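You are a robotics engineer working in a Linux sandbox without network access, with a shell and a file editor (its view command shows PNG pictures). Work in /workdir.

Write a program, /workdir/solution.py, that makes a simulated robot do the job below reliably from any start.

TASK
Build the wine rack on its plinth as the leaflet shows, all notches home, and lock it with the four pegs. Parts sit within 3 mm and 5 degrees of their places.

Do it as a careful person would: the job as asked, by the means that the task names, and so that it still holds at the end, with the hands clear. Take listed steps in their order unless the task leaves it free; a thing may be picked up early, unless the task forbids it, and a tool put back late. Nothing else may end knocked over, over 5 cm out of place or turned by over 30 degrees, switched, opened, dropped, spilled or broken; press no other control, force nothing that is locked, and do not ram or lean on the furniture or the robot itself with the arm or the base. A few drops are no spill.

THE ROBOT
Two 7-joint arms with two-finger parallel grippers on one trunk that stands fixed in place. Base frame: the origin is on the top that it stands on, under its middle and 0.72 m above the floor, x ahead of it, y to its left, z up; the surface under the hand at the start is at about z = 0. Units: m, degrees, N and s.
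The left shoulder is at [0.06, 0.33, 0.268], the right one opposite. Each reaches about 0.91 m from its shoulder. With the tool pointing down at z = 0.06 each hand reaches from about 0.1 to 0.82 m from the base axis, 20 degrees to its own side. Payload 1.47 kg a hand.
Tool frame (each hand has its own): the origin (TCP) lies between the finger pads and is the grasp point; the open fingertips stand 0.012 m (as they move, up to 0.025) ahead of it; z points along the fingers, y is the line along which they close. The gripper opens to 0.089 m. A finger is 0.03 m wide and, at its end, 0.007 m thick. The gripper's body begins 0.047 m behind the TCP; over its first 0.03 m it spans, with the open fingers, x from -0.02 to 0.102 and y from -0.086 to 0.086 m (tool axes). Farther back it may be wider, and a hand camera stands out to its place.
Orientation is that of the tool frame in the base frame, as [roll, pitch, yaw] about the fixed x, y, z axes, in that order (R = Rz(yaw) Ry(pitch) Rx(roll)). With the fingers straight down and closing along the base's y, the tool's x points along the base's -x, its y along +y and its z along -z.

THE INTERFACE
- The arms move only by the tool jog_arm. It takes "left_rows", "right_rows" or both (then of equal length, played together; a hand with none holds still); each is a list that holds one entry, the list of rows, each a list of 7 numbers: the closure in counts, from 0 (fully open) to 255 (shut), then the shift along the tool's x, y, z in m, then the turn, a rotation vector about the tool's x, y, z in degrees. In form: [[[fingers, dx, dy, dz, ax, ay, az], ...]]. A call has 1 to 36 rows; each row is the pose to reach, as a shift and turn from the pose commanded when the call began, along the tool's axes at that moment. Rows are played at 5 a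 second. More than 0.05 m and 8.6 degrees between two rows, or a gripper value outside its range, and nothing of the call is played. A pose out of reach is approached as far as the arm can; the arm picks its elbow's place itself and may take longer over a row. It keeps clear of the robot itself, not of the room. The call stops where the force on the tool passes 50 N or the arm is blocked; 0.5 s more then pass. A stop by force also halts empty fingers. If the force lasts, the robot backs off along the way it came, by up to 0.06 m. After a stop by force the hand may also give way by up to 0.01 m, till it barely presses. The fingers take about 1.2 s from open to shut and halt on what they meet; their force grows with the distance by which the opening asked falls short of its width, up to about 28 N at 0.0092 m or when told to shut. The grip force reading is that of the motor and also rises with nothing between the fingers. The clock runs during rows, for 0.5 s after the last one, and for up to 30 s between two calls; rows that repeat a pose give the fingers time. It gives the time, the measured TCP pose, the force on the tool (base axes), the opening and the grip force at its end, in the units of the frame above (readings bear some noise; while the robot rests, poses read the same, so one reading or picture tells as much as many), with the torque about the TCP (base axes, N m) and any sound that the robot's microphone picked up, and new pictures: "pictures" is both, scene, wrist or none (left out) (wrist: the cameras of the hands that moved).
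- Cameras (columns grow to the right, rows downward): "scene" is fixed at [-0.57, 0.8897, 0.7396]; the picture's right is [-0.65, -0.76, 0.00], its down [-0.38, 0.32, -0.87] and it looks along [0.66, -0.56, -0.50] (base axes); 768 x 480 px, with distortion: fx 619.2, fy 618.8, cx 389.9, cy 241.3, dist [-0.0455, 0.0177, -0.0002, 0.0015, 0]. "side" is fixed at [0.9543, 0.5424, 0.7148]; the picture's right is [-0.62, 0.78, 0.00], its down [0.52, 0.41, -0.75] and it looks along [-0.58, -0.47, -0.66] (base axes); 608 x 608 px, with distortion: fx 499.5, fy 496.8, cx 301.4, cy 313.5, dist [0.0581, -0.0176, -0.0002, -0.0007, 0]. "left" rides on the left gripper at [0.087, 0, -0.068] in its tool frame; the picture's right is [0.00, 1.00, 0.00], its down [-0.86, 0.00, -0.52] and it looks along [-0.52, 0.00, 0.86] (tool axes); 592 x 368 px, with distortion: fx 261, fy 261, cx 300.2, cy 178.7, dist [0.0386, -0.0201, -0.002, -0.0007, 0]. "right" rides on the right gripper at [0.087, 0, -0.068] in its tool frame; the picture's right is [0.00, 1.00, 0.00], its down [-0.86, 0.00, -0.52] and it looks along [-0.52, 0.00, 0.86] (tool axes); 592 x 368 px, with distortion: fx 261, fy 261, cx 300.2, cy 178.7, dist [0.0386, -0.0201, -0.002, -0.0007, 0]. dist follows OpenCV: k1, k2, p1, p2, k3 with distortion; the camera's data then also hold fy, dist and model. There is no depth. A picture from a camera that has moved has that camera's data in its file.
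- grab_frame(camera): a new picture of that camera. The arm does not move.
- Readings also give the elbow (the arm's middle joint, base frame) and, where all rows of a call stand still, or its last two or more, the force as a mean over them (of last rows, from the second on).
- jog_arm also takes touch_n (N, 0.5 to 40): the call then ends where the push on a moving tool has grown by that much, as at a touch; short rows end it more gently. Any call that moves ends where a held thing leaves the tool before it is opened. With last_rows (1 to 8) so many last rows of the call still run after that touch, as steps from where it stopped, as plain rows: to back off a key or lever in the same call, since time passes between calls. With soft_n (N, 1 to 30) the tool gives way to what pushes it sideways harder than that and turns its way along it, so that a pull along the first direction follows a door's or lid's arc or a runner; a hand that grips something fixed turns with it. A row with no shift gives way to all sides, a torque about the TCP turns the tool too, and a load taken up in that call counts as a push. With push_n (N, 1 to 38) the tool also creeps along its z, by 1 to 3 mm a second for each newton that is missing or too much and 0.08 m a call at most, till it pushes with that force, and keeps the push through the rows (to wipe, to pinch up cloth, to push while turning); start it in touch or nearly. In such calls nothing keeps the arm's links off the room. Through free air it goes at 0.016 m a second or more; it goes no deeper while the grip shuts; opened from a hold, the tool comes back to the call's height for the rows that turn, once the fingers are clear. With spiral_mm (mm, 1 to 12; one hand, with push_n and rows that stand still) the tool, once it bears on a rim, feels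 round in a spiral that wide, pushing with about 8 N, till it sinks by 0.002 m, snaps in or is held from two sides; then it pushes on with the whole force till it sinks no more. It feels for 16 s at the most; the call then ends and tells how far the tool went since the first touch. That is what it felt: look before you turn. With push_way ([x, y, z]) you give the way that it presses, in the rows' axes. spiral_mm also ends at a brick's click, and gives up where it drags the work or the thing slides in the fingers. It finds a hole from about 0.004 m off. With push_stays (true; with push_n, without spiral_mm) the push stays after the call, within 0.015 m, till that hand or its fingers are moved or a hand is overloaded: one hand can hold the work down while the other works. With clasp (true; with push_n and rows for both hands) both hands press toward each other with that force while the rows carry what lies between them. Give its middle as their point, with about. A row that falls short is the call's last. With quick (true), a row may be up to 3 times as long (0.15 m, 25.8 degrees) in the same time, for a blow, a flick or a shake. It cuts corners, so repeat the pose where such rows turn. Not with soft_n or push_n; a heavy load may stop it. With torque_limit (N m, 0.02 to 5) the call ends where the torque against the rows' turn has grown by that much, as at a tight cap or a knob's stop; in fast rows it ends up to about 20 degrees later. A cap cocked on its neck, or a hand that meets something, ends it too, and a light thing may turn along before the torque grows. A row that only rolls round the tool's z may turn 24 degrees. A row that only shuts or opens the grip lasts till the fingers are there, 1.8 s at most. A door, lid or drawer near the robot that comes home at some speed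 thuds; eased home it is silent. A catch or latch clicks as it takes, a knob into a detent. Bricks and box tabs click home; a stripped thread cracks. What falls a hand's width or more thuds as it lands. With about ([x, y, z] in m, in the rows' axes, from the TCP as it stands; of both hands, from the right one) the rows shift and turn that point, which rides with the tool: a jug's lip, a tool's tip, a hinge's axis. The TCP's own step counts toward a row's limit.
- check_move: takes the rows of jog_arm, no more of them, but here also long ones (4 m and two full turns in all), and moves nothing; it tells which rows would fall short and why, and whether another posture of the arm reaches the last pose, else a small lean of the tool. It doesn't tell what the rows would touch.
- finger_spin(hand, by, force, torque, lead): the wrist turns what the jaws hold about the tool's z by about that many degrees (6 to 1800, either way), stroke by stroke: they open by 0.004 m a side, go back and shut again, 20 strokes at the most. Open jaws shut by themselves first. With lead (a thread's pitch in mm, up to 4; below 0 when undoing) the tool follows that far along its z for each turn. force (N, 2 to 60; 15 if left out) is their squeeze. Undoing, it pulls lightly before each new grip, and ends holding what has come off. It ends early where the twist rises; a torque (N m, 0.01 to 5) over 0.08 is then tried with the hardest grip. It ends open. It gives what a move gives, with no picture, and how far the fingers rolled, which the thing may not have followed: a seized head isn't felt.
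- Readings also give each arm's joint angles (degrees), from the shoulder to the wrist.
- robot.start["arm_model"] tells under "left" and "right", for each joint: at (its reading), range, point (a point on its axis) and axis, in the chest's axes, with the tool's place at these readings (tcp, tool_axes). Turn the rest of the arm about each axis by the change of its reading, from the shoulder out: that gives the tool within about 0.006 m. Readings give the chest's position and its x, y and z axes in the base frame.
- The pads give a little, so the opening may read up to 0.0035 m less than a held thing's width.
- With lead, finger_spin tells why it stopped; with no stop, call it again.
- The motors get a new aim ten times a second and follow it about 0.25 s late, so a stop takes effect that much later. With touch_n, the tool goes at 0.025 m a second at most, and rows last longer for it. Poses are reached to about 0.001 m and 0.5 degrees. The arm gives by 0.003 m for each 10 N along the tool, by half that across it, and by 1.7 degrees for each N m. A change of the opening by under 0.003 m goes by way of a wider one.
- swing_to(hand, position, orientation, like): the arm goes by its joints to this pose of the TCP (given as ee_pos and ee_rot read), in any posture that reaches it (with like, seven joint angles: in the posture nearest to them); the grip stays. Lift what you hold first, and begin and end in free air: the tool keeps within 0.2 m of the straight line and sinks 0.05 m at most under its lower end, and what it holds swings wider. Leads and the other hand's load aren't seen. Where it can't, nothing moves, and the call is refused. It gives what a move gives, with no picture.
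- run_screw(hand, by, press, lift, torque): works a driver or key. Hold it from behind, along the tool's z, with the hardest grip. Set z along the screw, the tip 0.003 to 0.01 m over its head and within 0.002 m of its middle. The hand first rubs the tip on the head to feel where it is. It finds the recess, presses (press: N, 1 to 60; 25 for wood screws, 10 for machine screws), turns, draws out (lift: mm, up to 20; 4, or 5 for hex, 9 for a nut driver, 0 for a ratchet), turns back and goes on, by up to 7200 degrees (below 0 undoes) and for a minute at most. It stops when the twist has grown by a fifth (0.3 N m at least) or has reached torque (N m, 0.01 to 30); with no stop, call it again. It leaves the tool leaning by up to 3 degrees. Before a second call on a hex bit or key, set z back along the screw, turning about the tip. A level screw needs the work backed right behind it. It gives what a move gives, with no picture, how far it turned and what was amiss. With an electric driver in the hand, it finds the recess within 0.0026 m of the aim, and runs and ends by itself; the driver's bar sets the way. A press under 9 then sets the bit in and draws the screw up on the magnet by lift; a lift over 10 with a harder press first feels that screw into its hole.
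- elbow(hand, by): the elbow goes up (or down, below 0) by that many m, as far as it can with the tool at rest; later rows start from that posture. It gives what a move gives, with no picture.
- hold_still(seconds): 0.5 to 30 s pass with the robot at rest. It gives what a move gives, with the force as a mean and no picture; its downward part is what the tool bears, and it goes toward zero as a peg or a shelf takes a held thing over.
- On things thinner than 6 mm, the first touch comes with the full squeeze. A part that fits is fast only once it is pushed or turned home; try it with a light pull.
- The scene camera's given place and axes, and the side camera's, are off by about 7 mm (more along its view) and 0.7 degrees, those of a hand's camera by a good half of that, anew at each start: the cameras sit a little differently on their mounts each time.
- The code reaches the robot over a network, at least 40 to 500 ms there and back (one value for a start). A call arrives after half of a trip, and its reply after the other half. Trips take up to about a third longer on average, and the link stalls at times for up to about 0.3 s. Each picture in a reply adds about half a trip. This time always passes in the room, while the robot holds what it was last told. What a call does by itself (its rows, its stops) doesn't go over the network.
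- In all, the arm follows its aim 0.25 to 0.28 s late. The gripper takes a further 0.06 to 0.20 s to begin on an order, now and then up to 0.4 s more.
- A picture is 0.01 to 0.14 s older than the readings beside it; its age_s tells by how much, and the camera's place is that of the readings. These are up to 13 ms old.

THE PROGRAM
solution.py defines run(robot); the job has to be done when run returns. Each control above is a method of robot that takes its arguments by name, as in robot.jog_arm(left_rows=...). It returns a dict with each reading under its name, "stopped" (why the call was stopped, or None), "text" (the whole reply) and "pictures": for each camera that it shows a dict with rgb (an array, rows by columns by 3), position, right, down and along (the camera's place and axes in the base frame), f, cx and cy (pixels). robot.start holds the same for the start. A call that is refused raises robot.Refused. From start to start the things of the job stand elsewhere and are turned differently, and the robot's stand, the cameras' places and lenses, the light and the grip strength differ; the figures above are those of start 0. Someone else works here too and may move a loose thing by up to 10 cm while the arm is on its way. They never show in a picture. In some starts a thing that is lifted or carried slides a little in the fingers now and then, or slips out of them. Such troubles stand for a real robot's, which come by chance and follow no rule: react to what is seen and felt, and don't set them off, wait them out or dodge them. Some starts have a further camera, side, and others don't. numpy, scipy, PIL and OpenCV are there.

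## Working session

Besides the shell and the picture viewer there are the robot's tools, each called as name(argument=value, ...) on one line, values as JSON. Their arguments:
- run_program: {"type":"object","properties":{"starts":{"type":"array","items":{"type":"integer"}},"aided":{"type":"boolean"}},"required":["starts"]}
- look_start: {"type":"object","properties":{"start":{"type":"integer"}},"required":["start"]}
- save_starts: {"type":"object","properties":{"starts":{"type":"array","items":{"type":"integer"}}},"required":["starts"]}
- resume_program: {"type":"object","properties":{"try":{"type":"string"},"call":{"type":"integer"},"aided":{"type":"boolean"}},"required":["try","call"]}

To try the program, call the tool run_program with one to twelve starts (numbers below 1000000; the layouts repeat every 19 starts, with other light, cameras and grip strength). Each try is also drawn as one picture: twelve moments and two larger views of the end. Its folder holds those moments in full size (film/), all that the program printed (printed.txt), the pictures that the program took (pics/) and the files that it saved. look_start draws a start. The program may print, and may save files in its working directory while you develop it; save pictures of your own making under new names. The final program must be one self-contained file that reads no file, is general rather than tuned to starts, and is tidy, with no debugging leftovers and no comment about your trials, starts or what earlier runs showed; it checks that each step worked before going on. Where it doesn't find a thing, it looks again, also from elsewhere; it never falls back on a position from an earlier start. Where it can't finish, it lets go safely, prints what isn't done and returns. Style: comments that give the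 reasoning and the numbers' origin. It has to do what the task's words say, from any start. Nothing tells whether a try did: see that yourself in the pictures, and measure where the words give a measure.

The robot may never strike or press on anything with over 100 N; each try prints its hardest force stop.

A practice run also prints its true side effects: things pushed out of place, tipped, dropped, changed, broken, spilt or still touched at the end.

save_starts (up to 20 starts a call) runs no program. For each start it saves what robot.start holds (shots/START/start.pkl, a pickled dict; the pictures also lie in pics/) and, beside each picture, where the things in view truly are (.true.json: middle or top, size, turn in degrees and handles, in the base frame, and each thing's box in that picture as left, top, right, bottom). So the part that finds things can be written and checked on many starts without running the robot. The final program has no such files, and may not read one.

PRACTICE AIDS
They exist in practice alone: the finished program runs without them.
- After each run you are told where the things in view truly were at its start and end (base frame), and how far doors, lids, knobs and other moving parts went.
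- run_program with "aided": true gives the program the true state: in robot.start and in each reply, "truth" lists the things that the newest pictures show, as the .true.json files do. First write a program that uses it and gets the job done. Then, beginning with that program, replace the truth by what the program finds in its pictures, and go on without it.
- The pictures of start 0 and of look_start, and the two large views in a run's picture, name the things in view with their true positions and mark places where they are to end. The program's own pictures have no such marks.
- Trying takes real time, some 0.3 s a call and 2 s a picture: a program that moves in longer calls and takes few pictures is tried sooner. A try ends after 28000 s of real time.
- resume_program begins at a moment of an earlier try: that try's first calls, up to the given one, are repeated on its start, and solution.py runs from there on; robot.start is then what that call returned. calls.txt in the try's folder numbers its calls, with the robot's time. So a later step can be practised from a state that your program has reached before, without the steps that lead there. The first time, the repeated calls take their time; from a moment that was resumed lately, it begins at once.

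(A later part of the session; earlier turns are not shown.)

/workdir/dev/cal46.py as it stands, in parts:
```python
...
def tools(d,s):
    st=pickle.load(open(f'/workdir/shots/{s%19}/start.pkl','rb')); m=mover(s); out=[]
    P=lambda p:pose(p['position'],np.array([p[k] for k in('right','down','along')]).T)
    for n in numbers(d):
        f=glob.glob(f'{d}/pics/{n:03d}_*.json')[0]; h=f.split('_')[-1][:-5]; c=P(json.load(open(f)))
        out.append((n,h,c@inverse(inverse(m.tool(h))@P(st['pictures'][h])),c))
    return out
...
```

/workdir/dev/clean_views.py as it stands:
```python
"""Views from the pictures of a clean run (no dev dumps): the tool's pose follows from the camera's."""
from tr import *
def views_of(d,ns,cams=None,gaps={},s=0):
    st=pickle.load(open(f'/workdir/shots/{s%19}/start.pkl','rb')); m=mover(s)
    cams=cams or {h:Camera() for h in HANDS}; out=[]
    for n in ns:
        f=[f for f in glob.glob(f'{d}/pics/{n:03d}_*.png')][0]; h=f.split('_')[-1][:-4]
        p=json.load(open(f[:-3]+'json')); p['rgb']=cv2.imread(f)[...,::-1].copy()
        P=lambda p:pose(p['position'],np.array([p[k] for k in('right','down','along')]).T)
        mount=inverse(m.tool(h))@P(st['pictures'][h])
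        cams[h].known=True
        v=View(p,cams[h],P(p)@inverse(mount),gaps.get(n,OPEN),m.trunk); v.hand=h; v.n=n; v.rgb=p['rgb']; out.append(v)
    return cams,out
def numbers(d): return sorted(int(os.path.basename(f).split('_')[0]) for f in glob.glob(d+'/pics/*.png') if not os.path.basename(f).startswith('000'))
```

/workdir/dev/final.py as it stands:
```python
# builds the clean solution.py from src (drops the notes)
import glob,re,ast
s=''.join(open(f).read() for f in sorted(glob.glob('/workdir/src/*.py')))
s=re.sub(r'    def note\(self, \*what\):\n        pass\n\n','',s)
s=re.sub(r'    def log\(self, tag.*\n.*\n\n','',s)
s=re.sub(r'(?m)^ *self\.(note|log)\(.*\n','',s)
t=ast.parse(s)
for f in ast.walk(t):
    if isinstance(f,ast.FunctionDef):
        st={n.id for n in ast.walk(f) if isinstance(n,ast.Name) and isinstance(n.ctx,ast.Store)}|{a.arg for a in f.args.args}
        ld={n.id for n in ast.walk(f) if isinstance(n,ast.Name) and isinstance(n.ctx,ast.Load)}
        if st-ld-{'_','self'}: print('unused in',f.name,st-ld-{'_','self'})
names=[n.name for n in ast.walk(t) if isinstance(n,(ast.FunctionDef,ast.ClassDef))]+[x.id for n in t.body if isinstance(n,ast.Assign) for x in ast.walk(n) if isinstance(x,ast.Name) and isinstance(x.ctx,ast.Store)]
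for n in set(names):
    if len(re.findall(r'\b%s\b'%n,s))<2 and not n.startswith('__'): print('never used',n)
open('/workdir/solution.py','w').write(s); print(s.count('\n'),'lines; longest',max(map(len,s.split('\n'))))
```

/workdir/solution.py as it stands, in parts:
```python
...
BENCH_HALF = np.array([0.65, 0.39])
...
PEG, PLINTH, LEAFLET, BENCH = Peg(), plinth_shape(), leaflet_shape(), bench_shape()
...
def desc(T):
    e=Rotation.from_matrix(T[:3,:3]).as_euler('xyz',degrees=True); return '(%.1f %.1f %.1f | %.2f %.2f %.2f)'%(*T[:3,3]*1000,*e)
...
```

run_program(starts=[145,131,133,136,139,141])

```text
start 145: the program ran to its end; ended at 375 s after 234 calls; force stops 0; side effects: none; picture: runs/050_start145/film.png
truly, at the start (base frame, m): rack plinth middle [0.542, 0.134, 0.011], turned 88.0 degrees; notched runner middle [0.684, 0.465, 0.021], turned 90.0 degrees; notched runner middle [0.539, 0.622, 0.015], turned 24.0 degrees; scalloped rail middle [0.676, -0.24, 0.028], turned 90.0 degrees; scalloped rail middle [0.634, -0.24, 0.028], turned 90.0 degrees; side panel middle [0.431, 0.387, 0.059], turned 180.0 degrees; side panel middle [0.431, 0.439, 0.059], turned 180.0 degrees; scalloped rail middle [0.807, -0.045, 0.022], turned -84.0 degrees; scalloped rail middle [0.55, -0.24, 0.028], turned 90.0 degrees; side panel middle [0.431, 0.491, 0.059], turned 180.0 degrees; side panel middle [0.431, 0.543, 0.059], turned 180.0 degrees; scalloped rail middle [0.508, -0.24, 0.028], turned 90.0 degrees; scalloped rail middle [0.466, -0.24, 0.028], turned 90.0 degrees; dark top bar middle [0.6, 0.465, 0.023], turned 90.0 degrees; dark top bar middle [0.774, 0.488, 0.017], turned -76.0 degrees; locking peg middle [0.708, 0.166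, 0.025], turned 73.0 degrees
truly, at the end (base frame, m): rack plinth middle [0.542, 0.134, 0.011], turned 88.0 degrees; notched runner middle [0.684, 0.465, 0.021], turned 90.0 degrees; notched runner middle [0.539, 0.622, 0.015], turned 24.0 degrees; scalloped rail middle [0.676, -0.24, 0.028], turned 90.0 degrees; scalloped rail middle [0.634, -0.24, 0.028], turned 90.0 degrees; side panel middle [0.431, 0.387, 0.059], turned 180.0 degrees; side panel middle [0.431, 0.439, 0.059], turned 180.0 degrees; scalloped rail middle [0.807, -0.045, 0.022], turned -84.0 degrees; scalloped rail middle [0.55, -0.24, 0.028], turned 90.0 degrees; side panel middle [0.431, 0.491, 0.059], turned 180.0 degrees; side panel middle [0.431, 0.543, 0.059], turned 180.0 degrees; scalloped rail middle [0.508, -0.24, 0.028], turned 90.0 degrees; scalloped rail middle [0.466, -0.24, 0.028], turned 90.0 degrees; dark top bar middle [0.6, 0.465, 0.023], turned 90.0 degrees; dark top bar middle [0.774, 0.488, 0.017], turned -76.0 degrees; locking peg middle [0.708, 0.166, 0.025], turned 73.0 degrees
DROP (-20.5 -62.4 47.6 | -82.69 0.03 102.89) 86
  now 104 [array([-151.,  182.,    8.]), array([-208.,  249.,    9.]), array([-38., 165.,  25.]), array([ -4., -58.,  29.])] 1
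  now 116 [array([-151.,  182.,    8.]), array([-208.,  249.,    9.]), array([-38., 165.,  25.]), array([ -5., -58.,  29.])] 0
  now 124 [array([-151.,  182.,    8.]), array([-208.,  249.,    9.]), array([-38., 165.,  25.]), array([ -50., -192.,    8.])] 0
DROP (37.0 -66.4 46.5 | -82.64 -0.07 136.75) 139
  now 159 [array([-207.,  248.,    9.]), array([-38., 165.,  25.]), array([ -49., -193.,    8.]), array([ 45., -57.,  29.])] 1
  now 171 [array([-207.,  248.,    9.]), array([-38., 165.,  25.]), array([ -49., -193.,    8.]), array([ 44., -57.,  29.])] 0
  now 179 [array([-207.,  248.,    9.]), array([-38., 165.,  25.]), array([ -49., -193.,    8.]), array([  31., -190.,    8.])] 0
DROP (-130.5 48.4 46.4 | -0.00 82.40 43.76) 201
  now 218 [array([-208.,  248.,    9.]), array([-37., 165.,  25.]), array([  31., -190.,    8.]), array([-144.,   37.,   29.])] 1
  now 227 [array([-208.,  248.,    9.]), array([-37., 165.,  25.]), array([  31., -190.,    8.]), array([-144.,   37.,   29.])] 0
  now 234 [array([-208.,  248.,    9.]), array([-37., 165.,  25.]), array([  31., -190.,    8.]), array([ -49., -193.,    8.])] 0
Not built in: 2 x runner, 6 x rail, 4 x side panel, 2 x top bar, 4 x peg

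start 131: the program ran to its end; ended at 397 s after 230 calls; force stops 0; side effects: none; picture: runs/050_start131/film.png
truly, at the start (base frame, m): rack plinth middle [0.513, -0.281, 0.011], turned 157.0 degrees; notched runner middle [0.216, -0.565, 0.021], turned -90.0 degrees; notched runner middle [0.142, -0.537, 0.015], turned -80.0 degrees; scalloped rail middle [0.224, 0.14, 0.028], turned -90.0 degrees; scalloped rail middle [0.266, 0.14, 0.028], turned -90.0 degrees; side panel middle [0.469, -0.487, 0.059], turned 0.0 degrees; side panel middle [0.469, -0.539, 0.059], turned 0.0 degrees; scalloped rail middle [0.308, 0.14, 0.028], turned -90.0 degrees; scalloped rail middle [0.35, 0.14, 0.028], turned -90.0 degrees; side panel middle [0.469, -0.591, 0.059], turned 0.0 degrees; side panel middle [0.469, -0.643, 0.059], turned 0.0 degrees; scalloped rail middle [0.392, 0.14, 0.028], turned -90.0 degrees; scalloped rail middle [0.434, 0.14, 0.028], turned -90.0 degrees; dark top bar middle [0.3, -0.565, 0.023], turned -90.0 degrees; dark top bar middle [0.611, -0.695, 0.017], turned -6.0 degrees; locking peg middle [0.165, -0.314, 0.007], turned 44.0 degrees
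truly, at the end (base frame, m): rack plinth middle [0.513, -0.281, 0.011], turned 157.0 degrees; notched runner middle [0.216, -0.565, 0.021], turned -90.0 degrees; notched runner middle [0.142, -0.537, 0.015], turned -80.0 degrees; scalloped rail middle [0.224, 0.14, 0.028], turned -90.0 degrees; scalloped rail middle [0.266, 0.14, 0.028], turned -90.0 degrees; side panel middle [0.469, -0.487, 0.059], turned 0.0 degrees; side panel middle [0.469, -0.539, 0.059], turned 0.0 degrees; scalloped rail middle [0.308, 0.14, 0.028], turned -90.0 degrees; scalloped rail middle [0.35, 0.14, 0.028], turned -90.0 degrees; side panel middle [0.469, -0.591, 0.059], turned 0.0 degrees; side panel middle [0.469, -0.643, 0.059], turned 0.0 degrees; scalloped rail middle [0.392, 0.14, 0.028], turned -90.0 degrees; scalloped rail middle [0.434, 0.14, 0.028], turned -90.0 degrees; dark top bar middle [0.3, -0.565, 0.023], turned -90.0 degrees; dark top bar middle [0.611, -0.695, 0.017], turned -6.0 degrees; locking peg middle [0.165, -0.314, 0.007], turned 44.0 degrees
DROP (39.2 22.7 46.3 | -82.41 -0.23 52.13) 96
  now 113 [array([-415.,  -60.,    8.]), array([-505.,   -0.,    8.]), array([-306., -169.,    7.]), array([51., 14., 29.])] 1
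  now 123 [array([-415.,  -60.,    8.]), array([-505.,   -0.,    8.]), array([-306., -169.,    7.]), array([50., 14., 28.])] 0
  now 130 [array([-415.,  -60.,    8.]), array([-505.,   -0.,    8.]), array([-306., -169.,    7.]), array([-412.,  103.,    7.])] 0
DROP (-98.7 67.7 46.8 | 1.49 82.48 147.82) 143
  now 161 [array([-415.,  -60.,    8.]), array([-505.,   -1.,    8.]), array([-306., -169.,    7.]), array([-86.,  58.,  28.])] 1
  now 172 [array([-415.,  -60.,    8.]), array([-505.,   -1.,    8.]), array([-306., -169.,    7.]), array([-86.,  58.,  28.])] 0
  now 180 [array([-415.,  -60.,    8.]), array([-505.,   -1.,    8.]), array([-306., -169.,    7.]), array([-412.,  104.,    7.])] 0
DROP (-74.3 49.6 46.7 | 1.09 82.59 159.41) 193
  now 211 [array([-415.,  -60.,    8.]), array([-505.,   -1.,    8.]), array([-306., -170.,    7.]), array([-60.,  42.,  29.])] 1
  now 222 [array([-415.,  -60.,    8.]), array([-505.,   -1.,    8.]), array([-306., -170.,    7.]), array([-59.,  42.,  28.])] 0
  now 230 [array([-415.,  -60.,    8.]), array([-505.,   -1.,    8.]), array([-306., -170.,    7.]), array([-412.,  103.,    7.])] 0
Not built in: 2 x runner, 6 x rail, 4 x side panel, 2 x top bar, 4 x peg

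start 133: the program ran to its end; ended at 460 s after 251 calls; force stops 0; side effects: none; picture: runs/050_start133/film.png
truly, at the start (base frame, m): rack plinth middle [0.38, -0.03, 0.011], turned -90.0 degrees; notched runner middle [0.057, -0.163, 0.015], turned -91.0 degrees; notched runner middle [0.332, -0.564, 0.015], turned 158.0 degrees; scalloped rail middle [0.18, 0.304, 0.022], turned -89.0 degrees; scalloped rail middle [0.266, 0.34, 0.028], turned -90.0 degrees; side panel middle [0.469, -0.287, 0.059], turned 0.0 degrees; side panel middle [0.469, -0.339, 0.059], turned 0.0 degrees; scalloped rail middle [0.308, 0.34, 0.028], turned -90.0 degrees; scalloped rail middle [0.35, 0.34, 0.028], turned -90.0 degrees; side panel middle [0.469, -0.391, 0.059], turned 0.0 degrees; side panel middle [0.469, -0.443, 0.059], turned 0.0 degrees; scalloped rail middle [0.392, 0.34, 0.028], turned -90.0 degrees; scalloped rail middle [0.434, 0.34, 0.028], turned -90.0 degrees; dark top bar middle [0.3, -0.365, 0.023], turned -90.0 degrees; dark top bar middle [0.342, -0.365, 0.023], turned -90.0 degrees; locking peg middle [0.089, 0.177, 0.007], turned 160.0 degrees
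truly, at the end (base frame, m): rack plinth middle [0.38, -0.03, 0.011], turned -90.0 degrees; notched runner middle [0.057, -0.163, 0.015], turned -91.0 degrees; notched runner middle [0.332, -0.564, 0.015], turned 158.0 degrees; scalloped rail middle [0.18, 0.304, 0.022], turned -89.0 degrees; scalloped rail middle [0.266, 0.34, 0.028], turned -90.0 degrees; side panel middle [0.469, -0.287, 0.059], turned 0.0 degrees; side panel middle [0.469, -0.339, 0.059], turned 0.0 degrees; scalloped rail middle [0.308, 0.34, 0.028], turned -90.0 degrees; scalloped rail middle [0.35, 0.34, 0.028], turned -90.0 degrees; side panel middle [0.469, -0.391, 0.059], turned 0.0 degrees; side panel middle [0.469, -0.443, 0.059], turned 0.0 degrees; scalloped rail middle [0.392, 0.34, 0.028], turned -90.0 degrees; scalloped rail middle [0.434, 0.34, 0.028], turned -90.0 degrees; dark top bar middle [0.3, -0.365, 0.023], turned -90.0 degrees; dark top bar middle [0.342, -0.365, 0.023], turned -90.0 degrees; locking peg middle [0.089, 0.177, 0.007], turned 160.0 degrees
DROP (82.2 -68.7 47.2 | -82.46 -0.08 68.78) 100
  now 120 [array([  11., -222.,    8.]), array([ 168., -210.,    8.]), array([-207., -291.,    7.]), array([104., -59.,  29.])] 1
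  now 131 [array([  11., -222.,    8.]), array([ 168., -210.,    8.]), array([-207., -291.,    7.]), array([104., -59.,  29.])] 0
  now 137 [array([  11., -222.,    8.]), array([ 168., -210.,    8.]), array([-207., -291.,    7.]), array([ -52., -255.,    7.])] 0
DROP (-24.6 45.9 48.0 | -82.33 0.11 -53.68) 158
  now 174 [array([   9., -223.,    8.]), array([-208., -290.,    8.]), array([ -53., -255.,    8.]), array([-40.,  35.,  28.])] 1
  now 183 [array([   9., -223.,    8.]), array([-208., -290.,    8.]), array([ -53., -255.,    8.]), array([-39.,  35.,  28.])] 0
  now 190 [array([   9., -223.,    8.]), array([-208., -290.,    8.]), array([ -53., -255.,    8.]), array([  49., -250.,    8.])] 0
DROP (-85.5 69.1 46.9 | -1.67 82.83 -72.41) 212
  now 233 [array([  10., -223.,    8.]), array([-209., -290.,    8.]), array([ -54., -255.,    8.]), array([-92.,  83.,  28.])] 1
  now 243 [array([  10., -223.,    8.]), array([-209., -290.,    8.]), array([ -54., -255.,    8.]), array([-92.,  83.,  28.])] 0
  now 251 [array([  10., -223.,    8.]), array([-209., -290.,    8.]), array([ -54., -255.,    8.]), array([  47., -251.,    8.])] 0
Not built in: 2 x runner, 6 x rail, 4 x side panel, 2 x top bar, 4 x peg

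start 136: the program ran to its end; ended at 398 s after 250 calls; force stops 0; side effects: none; picture: runs/050_start136/film.png
truly, at the start (base frame, m): rack plinth middle [0.468, 0.179, 0.011], turned -164.0 degrees; notched runner middle [0.122, -0.039, 0.015], turned 97.0 degrees; notched runner middle [0.358, -0.383, 0.015], turned 47.0 degrees; scalloped rail middle [0.224, 0.54, 0.028], turned -90.0 degrees; scalloped rail middle [0.266, 0.54, 0.028], turned -90.0 degrees; side panel middle [0.469, -0.087, 0.059], turned 0.0 degrees; side panel middle [0.469, -0.139, 0.059], turned 0.0 degrees; scalloped rail middle [0.308, 0.54, 0.028], turned -90.0 degrees; scalloped rail middle [0.124, 0.605, 0.022], turned -82.0 degrees; side panel middle [0.469, -0.191, 0.059], turned 0.0 degrees; side panel middle [0.469, -0.243, 0.059], turned 0.0 degrees; scalloped rail middle [0.392, 0.54, 0.028], turned -90.0 degrees; scalloped rail middle [0.434, 0.54, 0.028], turned -90.0 degrees; dark top bar middle [0.3, -0.165, 0.023], turned -90.0 degrees; dark top bar middle [0.342, -0.165, 0.023], turned -90.0 degrees; locking peg middle [0.344, -0.014, 0.007], turned -6.0 degrees
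truly, at the end (base frame, m): rack plinth middle [0.468, 0.179, 0.011], turned -164.0 degrees; notched runner middle [0.122, -0.039, 0.015], turned 97.0 degrees; notched runner middle [0.358, -0.383, 0.015], turned 47.0 degrees; scalloped rail middle [0.224, 0.54, 0.028], turned -90.0 degrees; scalloped rail middle [0.266, 0.54, 0.028], turned -90.0 degrees; side panel middle [0.469, -0.087, 0.059], turned 0.0 degrees; side panel middle [0.469, -0.139, 0.059], turned 0.0 degrees; scalloped rail middle [0.308, 0.54, 0.028], turned -90.0 degrees; scalloped rail middle [0.124, 0.605, 0.022], turned -82.0 degrees; side panel middle [0.469, -0.191, 0.059], turned 0.0 degrees; side panel middle [0.469, -0.243, 0.059], turned 0.0 degrees; scalloped rail middle [0.392, 0.54, 0.028], turned -90.0 degrees; scalloped rail middle [0.434, 0.54, 0.028], turned -90.0 degrees; dark top bar middle [0.3, -0.165, 0.023], turned -90.0 degrees; dark top bar middle [0.342, -0.165, 0.023], turned -90.0 degrees; locking peg middle [0.183, -0.064, 0.007], turned -178.0 degrees
DROP (-6.6 -8.4 46.6 | -82.79 0.09 94.82) 94
  now 110 [array([-296.,  -82.,    8.]), array([-334.,   70.,    7.]), array([-470., -137.,   10.]), array([ 11., -21.,  29.])] 1
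  now 121 [array([-296.,  -82.,    8.]), array([-334.,   70.,    7.]), array([-470., -137.,   10.]), array([ 11., -20.,  29.])] 0
Setback the left arm did not get to its posture: None
  now 127 [array([-296.,  -82.,    8.]), array([-334.,   70.,    7.]), array([-470., -137.,   10.]), array([ 11., -20.,  29.])] 0
  now 138 [array([-296.,  -82.,    8.]), array([-334.,   70.,    7.]), array([-470., -137.,   10.]), array([-341., -154.,    8.])] 0
DROP (-16.6 -57.0 47.2 | -82.57 -0.01 -31.82) 156
  now 174 [array([-334.,   71.,    7.]), array([-470., -137.,    9.]), array([-341., -155.,    8.]), array([-16., -74.,  29.])] 1
  now 184 [array([-334.,   71.,    7.]), array([-470., -137.,    9.]), array([-341., -155.,    8.]), array([-16., -74.,  29.])] 0
  now 192 [array([-334.,   71.,    7.]), array([-470., -137.,    9.]), array([-341., -155.,    8.]), array([-292., -126.,    8.])] 0
DROP (54.3 25.5 46.8 | -82.46 -0.22 45.47) 211
  now 230 [array([-470., -137.,    9.]), array([-340., -155.,    8.]), array([-292., -126.,    8.]), array([66., 14., 29.])] 1
  now 241 [array([-470., -137.,    9.]), array([-340., -155.,    8.]), array([-292., -126.,    8.]), array([67., 14., 28.])] 0
  now 250 [array([-470., -137.,    9.]), array([-340., -155.,    8.]), array([-292., -126.,    8.]), array([-349.,   27.,    8.])] 0
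Not built in: 2 x runner, 6 x rail, 4 x side panel, 2 x top bar, 4 x peg

start 139: the program ran to its end; ended at 355 s after 218 calls; force stops 0; side effects: none; picture: runs/050_start139/film.png
truly, at the start (base frame, m): rack plinth middle [0.536, 0.134, 0.011], turned -175.0 degrees; notched runner middle [0.867, 0.416, 0.018], turned -36.0 degrees; notched runner middle [0.717, 0.607, 0.015], turned 6.0 degrees; scalloped rail middle [0.776, -0.24, 0.028], turned 90.0 degrees; scalloped rail middle [0.734, -0.24, 0.028], turned 90.0 degrees; side panel middle [0.531, 0.387, 0.059], turned 180.0 degrees; side panel middle [0.531, 0.439, 0.059], turned 180.0 degrees; scalloped rail middle [0.692, -0.24, 0.028], turned 90.0 degrees; scalloped rail middle [0.65, -0.24, 0.028], turned 90.0 degrees; side panel middle [0.531, 0.491, 0.059], turned 180.0 degrees; side panel middle [0.531, 0.543, 0.059], turned 180.0 degrees; scalloped rail middle [0.608, -0.24, 0.028], turned 90.0 degrees; scalloped rail middle [0.566, -0.24, 0.028], turned 90.0 degrees; dark top bar middle [0.7, 0.465, 0.023], turned 90.0 degrees; dark top bar middle [0.528, 0.316, 0.017], turned 8.0 degrees; locking peg middle [0.754, 0.267, 0.007], turned -163.0 degrees
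truly, at the end (base frame, m): rack plinth middle [0.536, 0.134, 0.011], turned -175.0 degrees; notched runner middle [0.867, 0.416, 0.018], turned -36.0 degrees; notched runner middle [0.717, 0.607, 0.015], turned 6.0 degrees; scalloped rail middle [0.776, -0.24, 0.028], turned 90.0 degrees; scalloped rail middle [0.734, -0.24, 0.028], turned 90.0 degrees; side panel middle [0.531, 0.387, 0.059], turned 180.0 degrees; side panel middle [0.531, 0.439, 0.059], turned 180.0 degrees; scalloped rail middle [0.692, -0.24, 0.028], turned 90.0 degrees; scalloped rail middle [0.65, -0.24, 0.028], turned 90.0 degrees; side panel middle [0.531, 0.491, 0.059], turned 180.0 degrees; side panel middle [0.531, 0.543, 0.059], turned 180.0 degrees; scalloped rail middle [0.608, -0.24, 0.028], turned 90.0 degrees; scalloped rail middle [0.566, -0.24, 0.028], turned 90.0 degrees; dark top bar middle [0.7, 0.465, 0.023], turned 90.0 degrees; dark top bar middle [0.528, 0.316, 0.017], turned 8.0 degrees; locking peg middle [0.45, 0.629, 0.007], turned 61.0 degrees
DROP (97.7 54.0 46.7 | -82.36 0.04 19.00) 87
  now 104 [array([-344.,  -88.,    8.]), array([-230., -271.,   11.]), array([-329.,   23.,    7.]), array([103.,  39.,  30.])] 1
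  now 113 [array([-344.,  -88.,    8.]), array([-230., -271.,   11.]), array([-329.,   23.,    7.]), array([103.,  38.,  29.])] 0
  now 121 [array([-344.,  -88.,    8.]), array([-230., -271.,   11.]), array([-329.,   23.,    7.]), array([  41., -501.,    8.])] 0
DROP (-105.8 12.6 47.5 | -0.11 82.74 -141.09) 136
  now 151 [array([-346.,  -89.,    8.]), array([-230., -270.,   11.]), array([-330.,   23.,    7.]), array([-94.,  24.,  29.])] 1
  now 161 [array([-346.,  -89.,    8.]), array([-230., -270.,   11.]), array([-330.,   23.,    7.]), array([-94.,  23.,  29.])] 0
  now 169 [array([-346.,  -89.,    8.]), array([-230., -270.,   11.]), array([-330.,   23.,    7.]), array([  41., -502.,    8.])] 0
DROP (-70.4 -9.7 47.9 | 0.23 82.65 -119.52) 184
  now 200 [array([-346.,  -89.,    8.]), array([-231., -271.,   11.]), array([-330.,   23.,    7.]), array([-90.,  30.,  29.])] 1
  now 210 [array([-346.,  -89.,    8.]), array([-231., -271.,   11.]), array([-330.,   23.,    7.]), array([-90.,  29.,  29.])] 0
  now 218 [array([-346.,  -89.,    8.]), array([-231., -271.,   11.]), array([-330.,   23.,    7.]), array([  41., -501.,    8.])] 0
Not built in: 2 x runner, 6 x rail, 4 x side panel, 2 x top bar, 4 x peg

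start 141: the program ran to its end; ended at 402 s after 219 calls; force stops 0; side effects: none; picture: runs/050_start141/film.png
truly, at the start (base frame, m): rack plinth middle [0.544, 0.135, 0.011], turned 92.0 degrees; notched runner middle [0.842, 0.315, 0.015], turned 101.0 degrees; notched runner middle [0.741, 0.463, 0.015], turned 80.0 degrees; scalloped rail middle [0.814, -0.218, 0.022], turned 53.0 degrees; scalloped rail middle [0.634, -0.24, 0.028], turned 90.0 degrees; side panel middle [0.431, 0.387, 0.059], turned 180.0 degrees; side panel middle [0.431, 0.439, 0.059], turned 180.0 degrees; scalloped rail middle [0.592, -0.24, 0.028], turned 90.0 degrees; scalloped rail middle [0.55, -0.24, 0.028], turned 90.0 degrees; side panel middle [0.431, 0.491, 0.059], turned 180.0 degrees; side panel middle [0.431, 0.543, 0.059], turned 180.0 degrees; scalloped rail middle [0.508, -0.24, 0.028], turned 90.0 degrees; scalloped rail middle [0.466, -0.24, 0.028], turned 90.0 degrees; dark top bar middle [0.6, 0.465, 0.023], turned 90.0 degrees; dark top bar middle [0.376, 0.676, 0.017], turned 160.0 degrees; locking peg middle [0.787, 0.102, 0.007], turned -17.0 degrees
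truly, at the end (base frame, m): rack plinth middle [0.544, 0.135, 0.011], turned 92.0 degrees; notched runner middle [0.842, 0.315, 0.015], turned 101.0 degrees; notched runner middle [0.741, 0.463, 0.015], turned 80.0 degrees; scalloped rail middle [0.814, -0.218, 0.022], turned 53.0 degrees; scalloped rail middle [0.634, -0.24, 0.028], turned 90.0 degrees; side panel middle [0.431, 0.387, 0.059], turned 180.0 degrees; side panel middle [0.431, 0.439, 0.059], turned 180.0 degrees; scalloped rail middle [0.592, -0.24, 0.028], turned 90.0 degrees; scalloped rail middle [0.55, -0.24, 0.028], turned 90.0 degrees; side panel middle [0.431, 0.491, 0.059], turned 180.0 degrees; side panel middle [0.431, 0.543, 0.059], turned 180.0 degrees; scalloped rail middle [0.508, -0.24, 0.028], turned 90.0 degrees; scalloped rail middle [0.466, -0.24, 0.028], turned 90.0 degrees; dark top bar middle [0.6, 0.465, 0.023], turned 90.0 degrees; dark top bar middle [0.376, 0.676, 0.017], turned 160.0 degrees; locking peg middle [0.787, 0.102, 0.007], turned -17.0 degrees
DROP (7.8 61.7 46.1 | -82.14 0.19 -174.78) 86
  now 101 [array([ 48., 171.,   8.]), array([ -42., -241.,    7.]), array([  49., -201.,    7.]), array([ 5., 78., 29.])] 1
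  now 111 [array([ 48., 171.,   8.]), array([ -42., -241.,    7.]), array([  49., -201.,    7.]), array([ 5., 77., 29.])] 0
  now 118 [array([ 48., 171.,   8.]), array([ -42., -241.,    7.]), array([  49., -201.,    7.]), array([-110.,  191.,    8.])] 0
DROP (-108.4 -56.8 45.4 | -82.32 0.20 32.09) 134
  now 152 [array([ -43., -241.,    7.]), array([  48., -201.,    7.]), array([-110.,  192.,    7.]), array([-101.,  -69.,   28.])] 1
  now 162 [array([ -43., -241.,    7.]), array([  48., -201.,    7.]), array([-110.,  192.,    7.]), array([-101.,  -69.,   28.])] 0
  now 171 [array([ -43., -241.,    7.]), array([  48., -201.,    7.]), array([-110.,  192.,    7.]), array([-19., 196.,   8.])] 0
DROP (112.1 27.2 46.4 | -82.39 0.31 -168.59) 186
  now 203 [array([ -42., -241.,    7.]), array([-110.,  192.,    7.]), array([-17., 197.,   8.]), array([111.,  39.,  28.])] 1
  now 213 [array([ -42., -241.,    7.]), array([-110.,  192.,    7.]), array([-17., 197.,   8.]), array([111.,  39.,  28.])] 0
  now 219 [array([ -42., -241.,    7.]), array([-110.,  192.,    7.]), array([-17., 197.,   8.]), array([ 61., 191.,   8.])] 0
Not built in: 2 x runner, 6 x rail, 4 x side panel, 2 x top bar, 4 x peg
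```

```bash
cd /workdir; cp dev/final_048.py solution.py; cd dev; cat > t138.py <<'EOF'
from cal46 import *
d='/workdir/runs/048_start138'
T=tools(d,138)
calls=[l.split() for l in open(d+'/calls.txt')]
B=lay(138); bench=[b for b in B if b.shape is BENCH][0]
print(desc(bench.pose),BENCH_HALF,[str(b) for b in B if b.shape in (PEG,PLINTH)])
for n,h,t,c in T:
    if 640<n<900: print(n,h,desc(t))
EOF
python3 t138.py
```

```text
(335.7 166.3 0.1 | 0.04 -0.01 -89.95) [0.65 0.39] ['plinth at (0.363, 0.141, 0.010)', 'peg at (0.200, -0.023, 0.007)', 'peg at (0.554, -0.011, 0.007)', 'peg at (0.015, 0.443, 0.007)', 'peg at (0.063, 0.216, 0.007)']
643 right (74.4 -117.3 102.8 | -178.42 -15.08 -66.52)
645 right (76.4 -123.3 77.5 | -178.97 -14.98 -66.91)
658 left (280.7 -173.6 156.5 | -132.22 16.81 -132.55)
660 left (305.4 -186.6 128.0 | -131.13 16.52 -132.26)
677 left (620.0 -8.0 89.7 | -179.98 24.01 89.97)
679 left (617.9 -86.8 106.9 | -179.83 -0.05 89.74)
681 left (617.8 -86.1 81.8 | -179.82 -0.03 89.74)
692 right (363.1 -190.8 334.7 | 179.21 -83.22 90.73)
693 left (364.0 -8.9 342.4 | 180.00 0.17 179.76)
701 left (365.6 -7.3 354.8 | -179.82 -0.54 -179.78)
702 right (363.2 -190.9 334.7 | 179.40 -83.19 90.58)
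711 left (300.6 -186.0 114.1 | 179.81 -11.89 90.11)
713 left (299.6 -179.5 89.3 | 179.86 -12.04 90.02)
724 right (365.5 116.9 372.5 | 179.92 -71.28 90.12)
725 left (361.2 286.8 345.6 | -179.71 -12.09 -0.02)
733 left (348.0 287.1 354.3 | 179.86 -11.66 0.06)
734 right (365.7 116.8 372.7 | 179.87 -71.28 90.17)
739 left (554.7 -12.7 103.8 | -179.93 12.03 -50.72)
741 left (552.9 -7.5 77.4 | -179.91 12.12 -47.89)
750 right (406.1 158.7 382.2 | -116.39 -9.98 40.20)
751 left (312.8 306.1 364.5 | -5.87 84.90 -126.83)
770 left (189.7 -19.5 104.4 | -172.80 11.86 -94.15)
772 left (193.3 -15.3 80.9 | -172.84 12.02 -93.66)
785 right (315.3 197.1 412.7 | 128.30 -13.38 121.35)
786 left (433.5 310.2 371.4 | -8.19 84.16 -105.22)
805 left (-5.5 484.0 81.8 | 169.60 -47.62 -39.24)
807 left (0.1 465.4 66.6 | 169.98 -47.59 -35.01)
824 left (160.4 -172.5 73.9 | 177.07 -48.42 122.93)
829 left (132.9 -128.7 103.1 | -179.82 0.11 -56.83)
831 left (133.2 -128.1 78.5 | 179.94 -0.27 -57.37)
843 right (521.0 -167.2 332.2 | 179.20 -83.31 120.54)
844 left (446.3 -0.2 368.5 | -177.35 82.84 32.34)
860 left (3.1 182.8 91.6 | -179.81 -36.07 27.86)
862 left (17.2 188.8 72.5 | 179.64 -35.77 28.71)
875 left (37.6 163.7 315.5 | 179.97 -21.12 -45.23)
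878 left (-117.4 163.6 214.8 | -143.00 -43.72 -65.79)
885 left (109.9 -4.6 268.1 | 158.82 10.80 -123.27)
888 left (179.1 201.7 269.6 | 161.54 12.02 -3.58)
892 left (32.5 173.0 293.5 | 171.69 2.59 96.34)
896 left (126.1 536.8 346.5 | -179.96 -21.11 -0.65)
```

```bash
cd /workdir; python3 dev/final.py; diff solution.py dev/final_048.py; awk 'length>120' solution.py | wc -l; python3 -m pyflakes solution.py 2>/dev/null; python3 -c "import solution; print('ok')"; grep -n "note(\|self.log\|open(\|pickle\|truth" solution.py; cp solution.py dev/final_051.py; cp -r src src_051
```

```text
2860 lines; longest 120
1419,1444d1418
< def plinth_peg_candidates(views, plinth, known):
<     """The likeliest poses of a peg that lies on the plinth, best first.
< 
<     The two have the same colour, so only its shadow sets it off: each stretch of its top, two of the shaft and one of
<     the head, has to be brighter than the strips on both sides."""
<     area, (rows, columns) = Map(plinth.pose, PLINTH.high[:2] + 0.04, 0.0015), np.mgrid[-28:29, -28:29] * 0.0015
<     images = [tones(v.smooth / 256)[..., 2] for v in views]
<     images = [image - cv2.GaussianBlur(image, (0, 0), 12) for image in images]  # takes out exposure and soft shadows
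<     masks = [v.mask_without([b for b in known if b is not plinth], 0.003, PLINTH_TOP) for v in views]
<     relief, scores = area.slice(views, images, masks, PLINTH_TOP + 0.007, 0), []
<     stretches, yaws = ((-0.038, -0.022, 0.0033), (-0.022, -0.006, 0.0036), (0.001, 0.012, PEG_RADIUS)), range(0, 360, 6)
<     for yaw in yaws:
<         x, y = columns * cosd(yaw) + rows * sind(yaw), rows * cosd(yaw) - columns * sind(yaw)
<         contrasts = []
<         for (x0, x1, radius), aside in itertools.product(stretches, (y, -y)):
<             top, strip = (x > x0) & (x < x1) & [abs(y) < 0.6 * radius, (aside > radius) & (aside < radius + 0.004)]
<             contrasts.append(cv2.filter2D(relief, -1, top / top.sum() - strip / strip.sum()))
<         scores.append(np.min(contrasts, 0))
<     score, best = np.max(scores, 0), np.argmax(scores, 0)
<     peaks = np.argwhere((score > 0.05) & (score == cv2.dilate(score, np.ones((21, 21)))))  # a peg gives 0.1 to 0.2
<     for row, column in sorted(peaks, key=lambda at: -score[tuple(at)]):
<         where = area.place(row, column, yaws[best[row, column]])
<         if plinth.distance(where[None, :3, 3])[0] < 0.001:
<             yield where @ shift(z=PLINTH_TOP) @ stance(PEG)
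< 
< 
1787,1796d1760
<     def fell_on_plinth(self, peg):
<         """Whether the latest views show a lost peg lying on the plinth. It is then given that pose."""
<         for where in itertools.islice(plinth_peg_candidates(self.views, self.plinth, self.lying_about()), 8):
<             probe = Body(PEG, where)
<             match = self.best_fit(probe, [where], self.views, resting(probe), 5)
<             if match.share > 0.48 and match.count >= 80 and not self.overlaps(probe):  # a peg gets 0.6, an edge 0.35
<                 peg.pose = probe.pose
<                 return True
<         return False
< 
1841c1805
<                 if self.fell_home(body) or (self.fell_on_plinth if body.shape is PEG else self.find_again)(body):
---
>                 if self.fell_home(body) or body.shape is not PEG and self.find_again(body):
0
ok
```

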